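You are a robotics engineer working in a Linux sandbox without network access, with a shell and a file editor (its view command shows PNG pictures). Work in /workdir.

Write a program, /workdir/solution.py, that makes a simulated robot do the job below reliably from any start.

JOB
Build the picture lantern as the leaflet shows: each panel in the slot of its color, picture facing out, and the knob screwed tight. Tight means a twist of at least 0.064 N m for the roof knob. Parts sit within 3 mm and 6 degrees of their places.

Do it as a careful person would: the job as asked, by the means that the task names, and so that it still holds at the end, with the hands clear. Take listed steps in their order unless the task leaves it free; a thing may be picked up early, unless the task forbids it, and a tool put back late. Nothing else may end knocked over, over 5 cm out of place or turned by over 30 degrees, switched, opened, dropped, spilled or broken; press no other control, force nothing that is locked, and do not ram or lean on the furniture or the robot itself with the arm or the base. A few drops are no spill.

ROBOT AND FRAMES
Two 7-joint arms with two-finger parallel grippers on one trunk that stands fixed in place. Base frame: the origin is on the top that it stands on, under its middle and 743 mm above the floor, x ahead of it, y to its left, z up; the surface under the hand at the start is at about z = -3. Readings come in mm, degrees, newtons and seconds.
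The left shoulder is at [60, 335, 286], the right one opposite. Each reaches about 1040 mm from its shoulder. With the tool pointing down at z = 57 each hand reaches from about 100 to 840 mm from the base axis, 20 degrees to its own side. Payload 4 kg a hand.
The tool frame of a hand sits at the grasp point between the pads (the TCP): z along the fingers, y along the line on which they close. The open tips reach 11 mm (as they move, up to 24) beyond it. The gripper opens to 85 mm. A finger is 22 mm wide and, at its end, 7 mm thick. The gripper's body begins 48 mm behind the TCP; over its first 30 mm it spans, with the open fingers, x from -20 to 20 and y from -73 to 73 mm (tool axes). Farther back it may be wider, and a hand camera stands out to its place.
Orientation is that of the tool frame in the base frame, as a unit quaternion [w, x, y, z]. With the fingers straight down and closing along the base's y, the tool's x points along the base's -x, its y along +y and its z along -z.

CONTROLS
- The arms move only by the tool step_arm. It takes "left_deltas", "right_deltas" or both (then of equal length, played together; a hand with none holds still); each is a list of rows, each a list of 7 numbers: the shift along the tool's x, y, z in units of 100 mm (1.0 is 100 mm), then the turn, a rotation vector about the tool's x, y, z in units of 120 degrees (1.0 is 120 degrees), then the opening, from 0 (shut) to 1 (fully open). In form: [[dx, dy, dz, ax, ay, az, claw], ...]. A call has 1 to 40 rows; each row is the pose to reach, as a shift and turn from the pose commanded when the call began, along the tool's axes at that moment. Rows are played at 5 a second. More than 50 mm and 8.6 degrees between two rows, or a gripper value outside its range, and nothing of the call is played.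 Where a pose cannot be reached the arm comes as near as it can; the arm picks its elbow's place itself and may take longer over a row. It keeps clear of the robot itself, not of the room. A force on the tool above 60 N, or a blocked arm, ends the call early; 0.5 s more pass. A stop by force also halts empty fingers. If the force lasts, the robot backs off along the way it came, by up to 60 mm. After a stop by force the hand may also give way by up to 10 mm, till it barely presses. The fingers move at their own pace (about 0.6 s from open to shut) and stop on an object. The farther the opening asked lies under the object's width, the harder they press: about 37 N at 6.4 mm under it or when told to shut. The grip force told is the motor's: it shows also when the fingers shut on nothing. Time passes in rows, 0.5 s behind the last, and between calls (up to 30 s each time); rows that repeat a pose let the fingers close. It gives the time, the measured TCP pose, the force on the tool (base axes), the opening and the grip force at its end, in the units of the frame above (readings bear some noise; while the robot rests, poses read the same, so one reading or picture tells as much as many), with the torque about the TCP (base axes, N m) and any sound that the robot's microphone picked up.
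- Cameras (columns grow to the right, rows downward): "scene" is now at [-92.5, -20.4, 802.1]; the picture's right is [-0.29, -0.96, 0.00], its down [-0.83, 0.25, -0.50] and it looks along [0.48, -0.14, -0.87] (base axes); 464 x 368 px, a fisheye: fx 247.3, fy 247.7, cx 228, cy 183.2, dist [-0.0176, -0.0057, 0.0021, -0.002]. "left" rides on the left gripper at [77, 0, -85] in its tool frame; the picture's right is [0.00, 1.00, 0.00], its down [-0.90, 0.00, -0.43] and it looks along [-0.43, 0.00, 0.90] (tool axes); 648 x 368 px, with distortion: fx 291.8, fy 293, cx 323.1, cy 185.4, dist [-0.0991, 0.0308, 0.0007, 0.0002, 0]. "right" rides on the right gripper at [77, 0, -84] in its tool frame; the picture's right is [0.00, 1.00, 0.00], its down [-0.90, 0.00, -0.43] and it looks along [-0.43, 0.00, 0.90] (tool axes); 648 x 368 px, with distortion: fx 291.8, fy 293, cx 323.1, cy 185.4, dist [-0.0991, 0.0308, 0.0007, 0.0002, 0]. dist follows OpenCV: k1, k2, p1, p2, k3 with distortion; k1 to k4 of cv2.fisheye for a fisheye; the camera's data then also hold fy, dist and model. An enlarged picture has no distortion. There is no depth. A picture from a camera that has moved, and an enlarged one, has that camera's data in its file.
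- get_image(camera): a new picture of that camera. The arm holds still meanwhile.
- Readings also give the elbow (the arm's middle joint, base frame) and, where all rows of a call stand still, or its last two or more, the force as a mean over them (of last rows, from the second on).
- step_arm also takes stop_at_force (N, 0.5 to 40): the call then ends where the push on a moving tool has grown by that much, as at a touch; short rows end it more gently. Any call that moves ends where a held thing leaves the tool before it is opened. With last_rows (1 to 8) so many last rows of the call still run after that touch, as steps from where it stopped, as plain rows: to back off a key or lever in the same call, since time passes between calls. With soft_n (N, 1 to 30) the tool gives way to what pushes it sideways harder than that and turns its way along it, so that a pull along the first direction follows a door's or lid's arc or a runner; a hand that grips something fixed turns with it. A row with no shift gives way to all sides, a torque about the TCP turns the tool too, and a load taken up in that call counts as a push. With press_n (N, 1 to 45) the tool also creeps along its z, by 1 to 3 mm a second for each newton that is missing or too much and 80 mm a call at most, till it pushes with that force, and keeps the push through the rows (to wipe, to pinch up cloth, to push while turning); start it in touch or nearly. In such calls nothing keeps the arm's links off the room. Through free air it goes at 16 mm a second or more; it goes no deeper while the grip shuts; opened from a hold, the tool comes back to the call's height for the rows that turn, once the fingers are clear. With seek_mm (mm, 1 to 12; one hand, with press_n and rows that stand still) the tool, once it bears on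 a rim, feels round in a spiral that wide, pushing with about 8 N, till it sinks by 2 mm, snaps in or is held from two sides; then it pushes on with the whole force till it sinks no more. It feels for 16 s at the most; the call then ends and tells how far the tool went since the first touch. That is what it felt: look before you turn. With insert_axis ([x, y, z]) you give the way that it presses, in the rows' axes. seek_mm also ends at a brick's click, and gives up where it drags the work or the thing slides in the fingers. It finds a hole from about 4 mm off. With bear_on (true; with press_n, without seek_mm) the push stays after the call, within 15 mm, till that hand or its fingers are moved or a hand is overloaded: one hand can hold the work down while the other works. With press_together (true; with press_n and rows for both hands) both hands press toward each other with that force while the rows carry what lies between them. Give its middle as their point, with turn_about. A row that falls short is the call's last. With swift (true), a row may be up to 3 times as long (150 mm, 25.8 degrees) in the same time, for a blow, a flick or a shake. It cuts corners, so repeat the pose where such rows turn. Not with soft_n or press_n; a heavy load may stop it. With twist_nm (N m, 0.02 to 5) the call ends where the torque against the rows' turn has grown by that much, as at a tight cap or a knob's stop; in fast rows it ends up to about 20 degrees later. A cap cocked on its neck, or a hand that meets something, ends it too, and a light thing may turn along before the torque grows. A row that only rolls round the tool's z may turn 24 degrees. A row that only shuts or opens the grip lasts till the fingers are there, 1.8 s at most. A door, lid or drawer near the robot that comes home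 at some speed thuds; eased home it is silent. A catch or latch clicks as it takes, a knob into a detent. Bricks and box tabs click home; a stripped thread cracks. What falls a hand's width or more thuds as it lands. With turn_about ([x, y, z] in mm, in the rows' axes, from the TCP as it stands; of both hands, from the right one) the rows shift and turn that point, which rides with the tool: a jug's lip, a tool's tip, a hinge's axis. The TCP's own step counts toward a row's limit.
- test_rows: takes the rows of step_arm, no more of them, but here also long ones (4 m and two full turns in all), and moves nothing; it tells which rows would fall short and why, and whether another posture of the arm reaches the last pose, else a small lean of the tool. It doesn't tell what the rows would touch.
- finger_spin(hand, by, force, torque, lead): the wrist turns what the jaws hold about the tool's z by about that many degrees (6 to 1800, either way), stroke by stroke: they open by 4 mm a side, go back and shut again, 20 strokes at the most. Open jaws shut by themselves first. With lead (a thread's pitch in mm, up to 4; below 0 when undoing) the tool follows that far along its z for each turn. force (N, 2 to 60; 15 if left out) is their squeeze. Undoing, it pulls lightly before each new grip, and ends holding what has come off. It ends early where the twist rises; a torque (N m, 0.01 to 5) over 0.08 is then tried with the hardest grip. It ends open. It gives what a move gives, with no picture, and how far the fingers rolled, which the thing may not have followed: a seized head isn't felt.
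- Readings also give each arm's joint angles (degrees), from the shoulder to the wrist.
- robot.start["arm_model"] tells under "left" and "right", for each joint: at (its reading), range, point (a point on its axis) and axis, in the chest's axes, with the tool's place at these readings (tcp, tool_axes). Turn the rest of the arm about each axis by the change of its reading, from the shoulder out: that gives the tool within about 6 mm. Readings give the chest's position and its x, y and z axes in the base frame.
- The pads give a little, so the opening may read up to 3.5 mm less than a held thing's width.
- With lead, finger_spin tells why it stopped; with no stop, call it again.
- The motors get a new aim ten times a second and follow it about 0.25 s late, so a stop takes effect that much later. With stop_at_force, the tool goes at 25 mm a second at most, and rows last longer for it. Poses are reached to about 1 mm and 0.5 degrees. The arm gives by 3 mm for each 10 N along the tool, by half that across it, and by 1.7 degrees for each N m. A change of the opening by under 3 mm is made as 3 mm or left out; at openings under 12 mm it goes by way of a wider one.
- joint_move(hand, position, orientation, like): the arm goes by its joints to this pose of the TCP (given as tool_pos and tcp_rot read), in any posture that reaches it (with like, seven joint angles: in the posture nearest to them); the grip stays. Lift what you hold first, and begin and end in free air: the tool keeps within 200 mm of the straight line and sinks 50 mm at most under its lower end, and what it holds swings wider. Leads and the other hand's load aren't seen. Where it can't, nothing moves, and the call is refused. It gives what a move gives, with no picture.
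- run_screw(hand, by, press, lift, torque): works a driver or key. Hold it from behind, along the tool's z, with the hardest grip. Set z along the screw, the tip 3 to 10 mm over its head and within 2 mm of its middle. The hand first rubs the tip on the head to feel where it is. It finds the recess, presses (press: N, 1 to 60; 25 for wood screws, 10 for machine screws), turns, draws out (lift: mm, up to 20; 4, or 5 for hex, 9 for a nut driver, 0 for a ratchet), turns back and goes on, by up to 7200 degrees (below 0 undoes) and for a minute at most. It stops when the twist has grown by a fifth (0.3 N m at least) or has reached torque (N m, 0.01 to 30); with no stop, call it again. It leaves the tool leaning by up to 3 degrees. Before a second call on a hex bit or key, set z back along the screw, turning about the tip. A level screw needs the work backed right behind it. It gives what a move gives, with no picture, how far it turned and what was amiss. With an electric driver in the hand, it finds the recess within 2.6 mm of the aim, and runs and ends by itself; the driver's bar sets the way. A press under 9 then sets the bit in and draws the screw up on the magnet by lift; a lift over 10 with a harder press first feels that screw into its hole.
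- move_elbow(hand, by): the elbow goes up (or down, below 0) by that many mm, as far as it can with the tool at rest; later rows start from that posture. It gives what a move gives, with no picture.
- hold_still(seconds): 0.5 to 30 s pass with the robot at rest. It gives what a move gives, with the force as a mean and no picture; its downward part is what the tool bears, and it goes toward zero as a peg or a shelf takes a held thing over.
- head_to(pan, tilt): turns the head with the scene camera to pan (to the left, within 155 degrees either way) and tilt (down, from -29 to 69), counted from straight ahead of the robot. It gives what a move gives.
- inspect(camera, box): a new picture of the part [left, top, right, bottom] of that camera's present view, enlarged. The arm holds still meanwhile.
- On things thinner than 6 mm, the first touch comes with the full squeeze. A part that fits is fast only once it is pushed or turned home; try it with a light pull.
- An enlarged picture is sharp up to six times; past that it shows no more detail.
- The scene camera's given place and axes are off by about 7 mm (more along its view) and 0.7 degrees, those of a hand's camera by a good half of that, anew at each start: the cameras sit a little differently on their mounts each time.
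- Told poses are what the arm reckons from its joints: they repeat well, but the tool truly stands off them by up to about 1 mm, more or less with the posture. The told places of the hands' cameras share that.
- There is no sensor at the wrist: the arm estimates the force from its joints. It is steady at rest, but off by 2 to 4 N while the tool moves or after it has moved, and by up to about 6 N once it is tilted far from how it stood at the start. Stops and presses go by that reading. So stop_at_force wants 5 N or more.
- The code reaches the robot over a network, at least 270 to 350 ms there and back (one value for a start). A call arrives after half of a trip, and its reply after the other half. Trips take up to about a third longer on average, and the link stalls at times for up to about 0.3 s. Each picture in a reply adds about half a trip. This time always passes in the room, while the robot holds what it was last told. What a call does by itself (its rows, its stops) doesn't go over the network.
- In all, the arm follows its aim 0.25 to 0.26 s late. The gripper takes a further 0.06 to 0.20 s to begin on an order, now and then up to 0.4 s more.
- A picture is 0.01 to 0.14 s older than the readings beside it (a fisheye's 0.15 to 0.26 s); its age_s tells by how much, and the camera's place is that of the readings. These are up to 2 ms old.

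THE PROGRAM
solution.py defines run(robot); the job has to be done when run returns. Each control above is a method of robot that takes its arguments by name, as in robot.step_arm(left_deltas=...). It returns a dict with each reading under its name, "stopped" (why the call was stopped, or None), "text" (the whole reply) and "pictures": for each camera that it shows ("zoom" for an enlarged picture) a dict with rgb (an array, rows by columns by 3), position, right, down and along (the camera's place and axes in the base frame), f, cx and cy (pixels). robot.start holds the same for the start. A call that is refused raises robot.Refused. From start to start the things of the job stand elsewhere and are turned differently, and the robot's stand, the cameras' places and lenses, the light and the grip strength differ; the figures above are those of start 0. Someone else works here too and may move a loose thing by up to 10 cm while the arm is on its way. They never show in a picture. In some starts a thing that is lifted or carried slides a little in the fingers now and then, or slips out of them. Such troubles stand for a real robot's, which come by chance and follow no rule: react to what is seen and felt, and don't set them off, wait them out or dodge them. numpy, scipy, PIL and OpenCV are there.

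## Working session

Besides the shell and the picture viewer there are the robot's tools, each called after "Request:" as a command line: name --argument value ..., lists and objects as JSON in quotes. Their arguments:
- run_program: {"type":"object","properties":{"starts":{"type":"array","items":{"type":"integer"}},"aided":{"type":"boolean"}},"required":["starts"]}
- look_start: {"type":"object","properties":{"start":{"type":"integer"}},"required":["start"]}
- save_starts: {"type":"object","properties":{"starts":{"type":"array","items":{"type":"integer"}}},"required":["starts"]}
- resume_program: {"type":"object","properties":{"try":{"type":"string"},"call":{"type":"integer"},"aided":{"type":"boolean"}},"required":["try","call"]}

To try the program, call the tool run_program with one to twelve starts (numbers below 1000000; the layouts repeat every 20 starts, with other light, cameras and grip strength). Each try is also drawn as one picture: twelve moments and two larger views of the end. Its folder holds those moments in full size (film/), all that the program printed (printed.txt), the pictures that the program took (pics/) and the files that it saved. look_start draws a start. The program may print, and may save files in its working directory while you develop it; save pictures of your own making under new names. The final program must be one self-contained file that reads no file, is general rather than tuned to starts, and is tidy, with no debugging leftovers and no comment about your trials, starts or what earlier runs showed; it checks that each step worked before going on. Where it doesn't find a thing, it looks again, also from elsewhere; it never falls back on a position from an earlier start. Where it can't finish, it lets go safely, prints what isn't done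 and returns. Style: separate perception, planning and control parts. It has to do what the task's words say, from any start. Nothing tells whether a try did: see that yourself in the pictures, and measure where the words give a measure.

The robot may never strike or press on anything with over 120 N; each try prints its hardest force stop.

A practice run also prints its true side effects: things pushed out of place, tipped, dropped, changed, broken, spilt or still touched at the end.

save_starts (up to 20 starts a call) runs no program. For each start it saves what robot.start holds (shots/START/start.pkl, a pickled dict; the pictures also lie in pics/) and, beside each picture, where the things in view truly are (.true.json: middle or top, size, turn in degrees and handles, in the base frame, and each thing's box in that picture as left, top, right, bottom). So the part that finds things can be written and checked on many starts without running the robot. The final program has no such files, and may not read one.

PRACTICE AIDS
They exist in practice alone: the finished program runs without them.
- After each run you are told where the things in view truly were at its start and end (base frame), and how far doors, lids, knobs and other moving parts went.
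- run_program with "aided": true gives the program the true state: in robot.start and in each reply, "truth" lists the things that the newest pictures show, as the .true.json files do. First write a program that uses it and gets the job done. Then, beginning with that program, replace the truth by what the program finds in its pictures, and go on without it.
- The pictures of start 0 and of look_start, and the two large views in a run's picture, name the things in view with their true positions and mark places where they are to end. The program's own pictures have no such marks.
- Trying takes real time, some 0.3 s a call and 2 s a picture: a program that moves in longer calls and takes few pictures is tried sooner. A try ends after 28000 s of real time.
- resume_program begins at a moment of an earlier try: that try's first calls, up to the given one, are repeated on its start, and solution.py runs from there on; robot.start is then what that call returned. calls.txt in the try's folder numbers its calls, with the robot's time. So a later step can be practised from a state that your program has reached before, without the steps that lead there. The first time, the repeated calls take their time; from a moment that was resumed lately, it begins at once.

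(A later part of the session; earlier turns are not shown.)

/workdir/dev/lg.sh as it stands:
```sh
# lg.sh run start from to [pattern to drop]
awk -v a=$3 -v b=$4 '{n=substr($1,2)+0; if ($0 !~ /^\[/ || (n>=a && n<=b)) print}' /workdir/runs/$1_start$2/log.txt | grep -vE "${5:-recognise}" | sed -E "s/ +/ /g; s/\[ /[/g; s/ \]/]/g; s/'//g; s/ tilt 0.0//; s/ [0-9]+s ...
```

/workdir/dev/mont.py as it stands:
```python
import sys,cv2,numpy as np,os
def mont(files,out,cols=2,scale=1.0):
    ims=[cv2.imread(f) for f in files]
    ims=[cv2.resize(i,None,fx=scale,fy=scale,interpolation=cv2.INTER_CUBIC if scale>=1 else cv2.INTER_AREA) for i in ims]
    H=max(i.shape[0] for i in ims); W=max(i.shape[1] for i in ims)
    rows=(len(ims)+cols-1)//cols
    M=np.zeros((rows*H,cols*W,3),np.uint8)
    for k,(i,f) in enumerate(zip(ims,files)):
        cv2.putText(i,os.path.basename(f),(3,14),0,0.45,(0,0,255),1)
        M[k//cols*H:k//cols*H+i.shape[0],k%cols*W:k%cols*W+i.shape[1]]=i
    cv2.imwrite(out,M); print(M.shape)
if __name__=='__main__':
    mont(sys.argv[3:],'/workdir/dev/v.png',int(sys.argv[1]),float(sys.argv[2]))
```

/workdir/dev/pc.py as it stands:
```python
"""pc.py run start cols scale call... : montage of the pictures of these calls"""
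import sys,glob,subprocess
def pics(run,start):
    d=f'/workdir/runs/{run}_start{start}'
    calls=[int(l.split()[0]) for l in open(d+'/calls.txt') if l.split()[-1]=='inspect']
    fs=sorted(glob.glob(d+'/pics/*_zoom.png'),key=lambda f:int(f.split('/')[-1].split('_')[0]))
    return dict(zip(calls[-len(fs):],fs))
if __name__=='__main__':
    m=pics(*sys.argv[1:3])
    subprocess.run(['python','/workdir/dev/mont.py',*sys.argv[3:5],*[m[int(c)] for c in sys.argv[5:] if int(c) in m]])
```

View /workdir/dev/v.png

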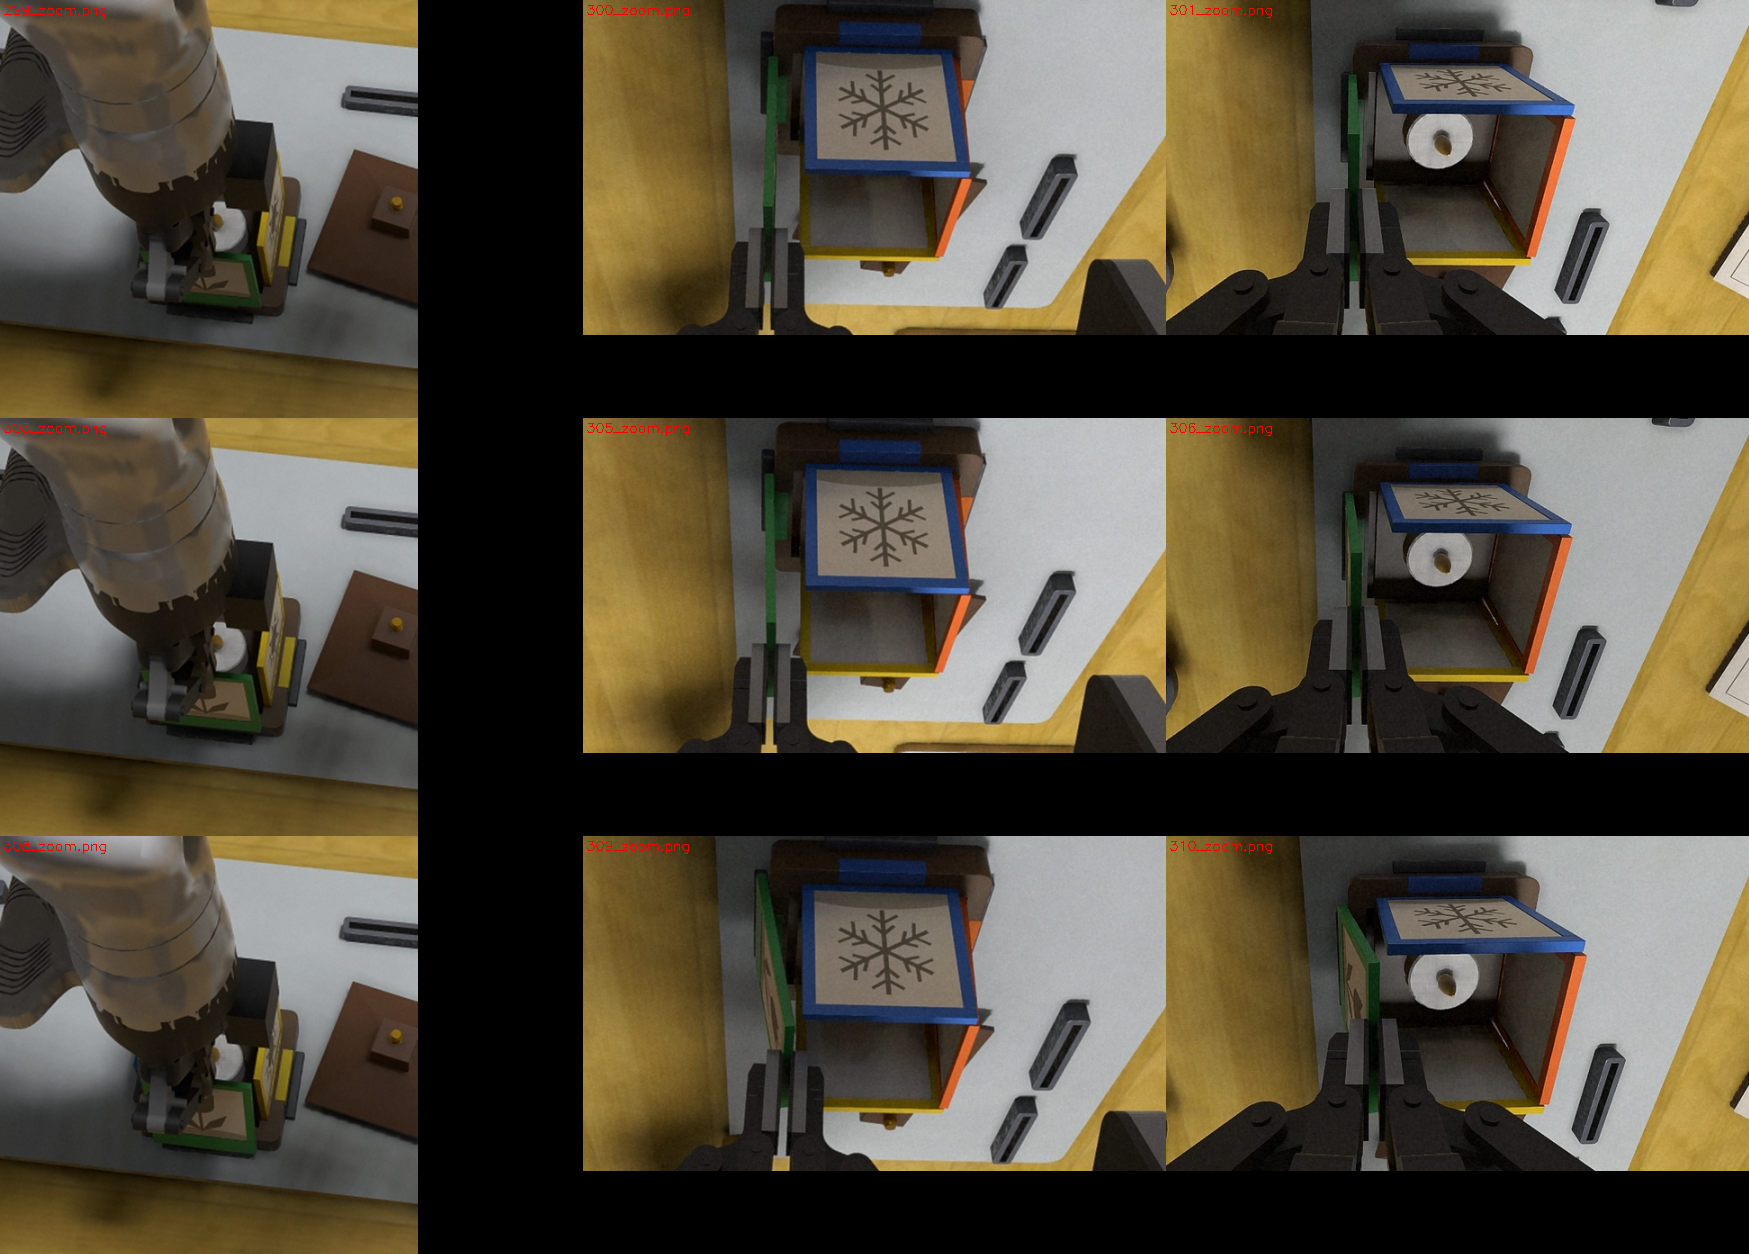

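```bash
cd /workdir; for s in 0 1 2 3 4 5; do echo "-- $s"; awk '/ plan /{f=1} f&&/measure/{print; f=0}' runs/016_start$s/log.txt | sed -E "s/ +/ /g; s/'//g" | cut -d']' -f1-3 | sed 's/measure//'; done; sh dev/lg.sh 016 3 302 323 "recognise|guide"; python dev/pc.py 016 3 2 1.6 260 262
```

```text
-- 0
[82 155s]  tea light [-0.19 1.88 21.03 -2.11 -1.73 0. ] [0.65/0.99, 0.68/0.37
[175 282s]  orange panel [10.67 0.19 31.26 -0.79 -0.07 0.36] [0.76/0.99, 0.88/0.85
[213 349s]  blue panel [10.64 -1.41 24.09 -0.55 0.35 -0.08] [0.87/0.96, 0.80/0.72
[249 416s]  yellow panel [ 8.09 1.79 24.94 0.26 0.43 0.4 ] [0.65/0.78, 0.81/0.70
[286 486s]  green panel [ 8.61 1.66 29.86 0.82 0.49 -0.31] [0.58/0.91, 0.86/0.37
[319 568s]  roof [ 0.66 1.66 19.02 0.76 0.56 0.16] [0.64/0.91, 0.68/0.93
[364 650s]  knob [-1.36 0.97 21.56 0.25 1.48 0. ] [0.74/0.93, 0.92/0.88
-- 1
[86 167s]  tea light [ 0.66 1.05 22.6 3.15 -1.68 0. ] [0.78/0.96, 0.76/0.52
[130 247s]  orange panel [10.23 -2.26 31.23 -0.17 0.28 0.37] [0.82/0.99, 0.86/0.70
[171 318s]  blue panel [ 8.81 2.41 29.96 0.12 0.23 0.4 ] [0.79/0.88, 0.88/0.71
[228 422s]  yellow panel [11.11 1.18 29.08 0.02 0.16 0.12] [0.75/0.80, 0.92/0.69
[265 491s]  green panel [11.63 2.2 29.27 0.23 -0. 0.5 ] [0.76/0.82, 0.87/0.65
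[296 558s]  roof [-0.58 -0.53 18.17 0.08 0.28 -0.13] [0.67/0.97, 0.71/0.95
[333 642s]  knob [ 0.88 -0.51 21.02 -0.96 -0.12 0. ] [0.78/0.98, 0.85/0.73
-- 2
[85 166s]  tea light [ 0.09 -0.81 20.4 0.36 -0.45 0. ] [0.72/0.98, 0.79/0.57
[129 248s]  orange panel [ 9.19 -0.25 28.13 -0.51 -0.07 0.23] [0.73/0.99, 0.89/0.76
[168 318s]  blue panel [10.04 -1.34 22.72 0.24 0.2 -0.15] [0.80/0.88, 0.89/0.69
[200 380s] PRINT Trying again: the left hand was stopped: stopped in row 8 (left hand): the held thing left the tool; the commanded pose is now the d one. [0.74/0.86, 0.99/0.65]
[287 601s] PRINT Trying again: the left hand was stopped: stopped in row 5 (left hand): the held thing left the tool; the commanded pose is now the d one. [0.85/0.99, 0.98/0.97]
[315 664s]  yellow panel [-1.48 -0.41 24.1 -0.01 0.82 -1.05] [0.83/0.00, 0.84/0.91
[352 740s] PRINT Trying again: the left hand was stopped: stopped in row 9 (left hand): the held thing left the tool; the commanded pose is now the d one. [0.87/0.76, 0.99/0.65]
[388 823s]  yellow panel [ 1.34 -0.63 23.62 2.65 0.03 -179.79] [0.83/0.00, 0.82/0.67
-- 3
[81 152s]  tea light [-1.65 -0.88 21.43 0.91 -1.42 0. ] [0.70/0.96, 0.84/0.75
[154 283s]  orange panel [10.17 0.66 27.43 0.39 -0.12 0.3 ] [0.76/0.98, 0.88/0.75
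[193 353s]  blue panel [ 9.35 1.44 31.05 0.13 -0.03 0.19] [0.72/0.92, 0.88/0.75
[229 420s]  yellow panel [10.45 0.41 27.26 -0.62 0.46 -0.13] [0.72/0.75, 0.87/0.70
[262 486s]  green panel [11.23 1.19 31.89 0.73 -0.56 0.52] [0.67/0.79, 0.72/0.53
-- 4
[84 160s]  tea light [-2.85 0.42 18.96 -1.35 -1.11 0. ] [0.74/0.89, 0.78/0.53
[124 233s]  orange panel [ 9.08 -2.69 28.64 -0.35 0.28 -0.21] [0.69/0.95, 0.86/0.75
[163 301s]  blue panel [ 9.28 -1.37 29.58 -0.32 0.19 -0. ] [0.78/0.93, 0.86/0.61
[203 372s]  yellow panel [11.29 -0.2 27.36 -0.41 0.08 -0.82] [0.67/0.82, 0.93/0.55
[239 440s]  green panel [12.07 0.87 28.53 0.4 -0.34 1.19] [0.79/0.95, 0.82/0.54
[292 528s]  roof [ 0.87 0.69 21.83 0.28 0.08 -0.09] [0.77/0.95, 0.71/0.95
[329 607s]  knob [ 0.78 -0.78 19.79 -0.89 -1.95 0. ] [0.70/0.97, 0.85/0.74
-- 5
[86 170s]  tea light [-0.64 0.71 20.65 -2.75 -2.09 0. ] [0.81/0.98, 0.78/0.40
[194 327s]  orange panel [ 9.24 -0.49 32.28 -0.19 -0.02 0.19] [0.82/0.99, 0.87/0.77
[232 397s]  blue panel [ 9.66 0.52 28.87 0.34 0.14 0.29] [0.89/0.96, 0.90/0.68
[269 468s]  yellow panel [ 9.38 -1.5 30.13 -0.61 0.18 0.13] [0.77/0.87, 0.89/0.64
[302 535s]  green panel [10.81 -1.08 29.05 0.33 -0.07 -0.87] [0.79/0.94, 0.91/0.68
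[337 613s]  roof [ 0.3 0.36 25.49 -0.07 -0.43 0.21] [0.76/0.96, 0.80/0.89
[371 691s]  knob [ 0.47 -0.13 23.91 -0.87 -0.69 0. ] [0.73/0.97, 0.91/0.65
[302] measure green panel [-0.39 0.76 17.13 0.23 -0.02 -0.16] [0.69/0.87, 0.83/0.72] base [250.6 92.4 1.3] yaw -7.1 
[306] measure green panel [-0.4 0.35 16.99 0.21 0.26 -0.15] [0.72/0.86, 0.82/0.71] base [250.6 92.4 1.3] yaw -7.1 
[310] measure green panel [-0.94 -0.56 -2.61 -0.45 0.61 1.46] [0.71/0.89, 0.85/0.74] base [250.6 93.4 2.1] yaw -7.5 
[314] measure green panel [0.04 -0.47 19.63 -0.27 0.18 -0.12] [0.70/0.85, 0.84/0.76] base [250.8 92.5 1.4] yaw -7.1 
[318] measure green panel [-0.74 -1.07 -2.39 -1.03 -0.18 1.89] [0.71/0.89, 0.82/0.74] base [250.7 93.4 2.1] yaw -7.3 
[322] measure green panel [0.21 0.68 19.43 0.37 -0.03 0.15] [0.70/0.84, 0.82/0.75] base [250.7 92. 1.1] yaw -7.0 
[323] PRINT Trying again: the green panel did not go in. [0.70/0.84, 0.82/0.75]
(742, 2074, 3)
```

View /workdir/dev/v.png

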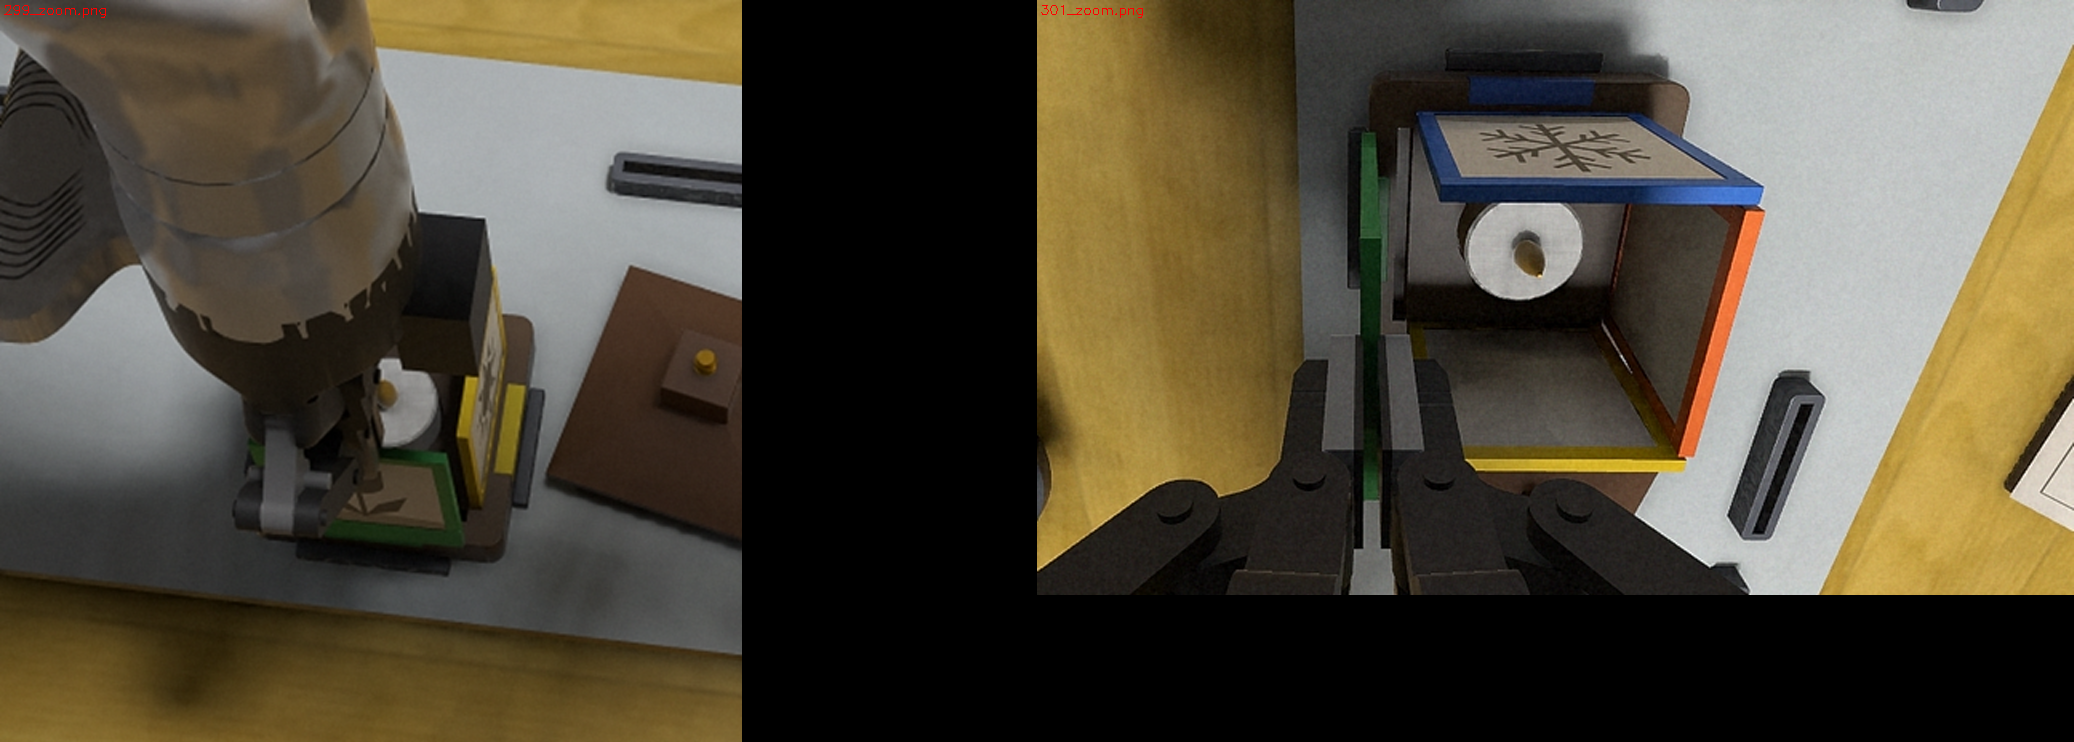

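```bash
cd /workdir; sh dev/lg.sh 016 0 462 490 "recognise|306\.\]"; sh dev/lg.sh 016 0 364 376 "recognise|guide"; echo; sh dev/lg.sh 016 4 430 456 "recognise|306\.\]"; sh dev/lg.sh 016 4 329 340 "recognise|guide"; echo; sh dev/lg.sh 016 4 239 275 "recognise|306\.\]"; python dev/pc.py 016 0 3 0.9 80 81 82 284 285 286
```

```text
[463] STOP finger_spin the twist at the wrist rose to the torque asked for
[463] finger_spin 18.0 [26 24 -34 114 18 48 45]
[466] measure knob [0.16 -0.03 -0.01 -0.76 0.49 0.] [0.72/0.95, 0.91/0.94] roof [289.7 -44.3 80.5] yaw 83.1 165.0
[468] STOP finger_spin the twist at the wrist rose to the torque asked for
[468] finger_spin 2.0 [22 25 -38 114 20 49 59]
[471] measure knob [-0.05 -0.29 -0.55 -2.69 1.77 0.] [0.68/0.94, 0.87/0.95] roof [289. -43.7 80.4] yaw 83.3 165.0
[476] measure roof [0.02 0.43 0.35 -0.15 -0.21 -4.19] [0.70/0.94, 0.67/0.93] base [289.2 -43.9 5.3] yaw -2.4 165.0
[477] guide 2 short [-0.54 0.29 0.45 -0.22 0.13 -0.12] F [-1.5 0.7 2.8] w 25.1
[480] measure roof [-0.07 -0.36 0.49 -0.11 -0.24 -0.13] [0.69/0.94, 0.68/0.94] base [289.2 -43.9 5.2] yaw -2.4 164.0
[485] measure knob [0.14 0.15 -0.15 1.31 -0.76 0.] [0.73/0.94, 0.94/0.98] roof [289. -44.3 80.4] yaw 87.4 164.0
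[489] real time 1321 cpu 180
[364] measure knob [-1.36 0.97 21.56 0.25 1.48 0.] [0.74/0.93, 0.92/0.88] roof [288.8 -43.3 80.5] yaw 88.2 165.0
[368] measure knob [-0.31 -0.09 11.48 -0.38 -1.29 0.] [0.75/0.96, 0.94/0.90] roof [288.9 -43.3 80.5] yaw 88.2 165.0
[369] STOP step_arm stopped in row 23 (right hand): touch
[372] measure knob [-0.01 0.08 7.47 0.44 1.97 0.] [0.72/0.96, 0.94/0.88] roof [289. -43. 80.5] yaw 87.9 164.0
[373] finger_spin 120.0 [64 19 16 115 -7 47 -78]
[376] measure knob [0.19 0.1 6.73 1.26 -1.96 0.] [0.73/0.92, 0.91/0.92] roof [288.9 -43.5 80.6] yaw 80.8 52.0

[430] measure knob [0.02 -0.17 0.34 -1. -0.55 0.] [0.68/0.95, 0.87/0.84] roof [259.7 125.4 80.7] yaw -86.9 93.0
[432] STOP finger_spin the twist at the wrist rose to the torque asked for
[432] finger_spin 34.0 [30 12 -18 127 6 43 -16]
[435] measure knob [-0.15 0.01 -0.3 0.27 -0.18 0.] [0.67/0.94, 0.92/0.88] roof [255.9 127.6 80.4] yaw -90.3 75.0
[437] STOP finger_spin the twist at the wrist rose to the torque asked for
[437] finger_spin 9.0 [29 11 -20 128 6 42 -10]
[440] measure knob [-0.05 0.01 -0.19 -0.47 0.52 0.] [0.69/0.98, 0.91/0.96] roof [256.3 126.2 80.7] yaw -88.6 75.0
[445] measure roof [-0.79 -2.61 0.13 -0.11 0.32 -3.] [0.79/0.96, 0.71/0.98] base [256.3 127.7 5.9] yaw 5.0 76.0
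[446] guide 2 short [0.29 -0.15 0.12 -0.17 -0.05 0.06] F [-0.4 0.1 0.9] w 25.7
[449] measure roof [-0.19 -0.19 0.32 -0.03 0.16 0.08] [0.78/0.97, 0.73/0.95] base [256.3 127.8 5.7] yaw 5.0 76.0
[454] measure knob [-0.04 0.15 -0.2 0.59 -0.32 0.] [0.69/0.96, 0.93/0.96] roof [256.1 127.6 80.8] yaw -85.0 76.0
[456] real time 1237 cpu 159
[329] measure knob [0.78 -0.78 19.79 -0.89 -1.95 0.] [0.70/0.97, 0.85/0.74] roof [255.8 127.1 80.9] yaw -83.9 76.0
[333] measure knob [-0.27 0.92 11.23 0.06 0.75 0.] [0.70/0.97, 0.90/0.69] roof [255.8 127.2 80.9] yaw -83.9 76.0
[337] measure knob [-0.29 -0.1 12.18 0.19 1.06 0.] [0.69/0.97, 0.91/0.75] roof [255.9 127.1 80.9] yaw -83.9 76.0

[239] measure green panel [12.07 0.87 28.53 0.4 -0.34 1.19] [0.79/0.95, 0.82/0.54] base [256.9 128.5 4.8] yaw 6.1 
[240] guide 1 short [0.02 -0.33 -0.47 -0.07 0.01 0.29] F [-0.4 1.8 2.2] w 4.1
[243] measure green panel [-0.88 0.22 13.8 0.52 -0.02 -1.73] [0.69/0.89, 0.89/0.50] base [256.9 127.7 5.3] yaw 6.1 
[244] guide 1 short [-0.81 0.6 0.3 0.17 0.16 -0.] F [1.3 0.8 0.6] w 4.1
[247] measure green panel [-1.14 0.25 18.97 0.27 0.14 -0.96] [0.72/0.89, 0.85/0.50] base [256.8 127.6 5.3] yaw 6.1 
[248] guide 1 short [0.31 -0.93 -0.43 -0.3 0.1 -0.07] F [-0.3 0.7 1.] w 4.1
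[251] measure green panel [-0.45 -1.08 16.67 -0.46 0.4 -0.37] [0.69/0.89, 0.89/0.48] base [256.9 127.7 5.3] yaw 6.1 
[252] guide 1 short [-0.84 0.44 -0.14 0.08 -0.03 0.12] F [0.5 -1.2 0.8] w 4.1
[255] measure green panel [-0.67 0.04 17.34 -1.94 -0.15 0.04] [0.73/0.88, 0.82/0.48] base [256.8 127.6 5.3] yaw 6.1 
[256] guide 1 short [0.45 -0.28 0.27 -0.06 0.17 -0.13] F [0.5 0.6 0.4] w 4.1
[259] measure green panel [0.21 0.78 15.97 2.22 0.19 -0.07] [0.69/0.92, 0.87/0.51] base [256.9 127.7 5.4] yaw 6.1 
[260] guide 1 short [-0.28 -0.08 0.9 0.09 -0.19 0.09] F [0.3 1.1 1.] w 4.1
[263] measure green panel [-0.12 -0.44 18.47 -0.31 -0.21 -0.18] [0.71/0.88, 0.87/0.47] base [256.9 127.7 5.3] yaw 6.1 
[264] STOP step_arm stopped in row 29 (left hand): touch
[264] guide 22 short [1.02 0.29 1.97 -0.06 -0.14 -0.18] F [0.1 -0.2 1.6] w 4.1
[267] measure green panel [0.28 0.21 0.93 0.03 -0.04 -0.23] [0.69/0.81, 0.87/0.53] base [256.3 127.7 5.4] yaw 6.2 
[272] measure green panel [0.34 -0.1 1.1 -0.31 0.98 0.2] [0.73/0.91, 0.87/0.60] base [256.3 127.9 5.4] yaw 6.1 
[275] === transfer roof
(836, 1749, 3)
```

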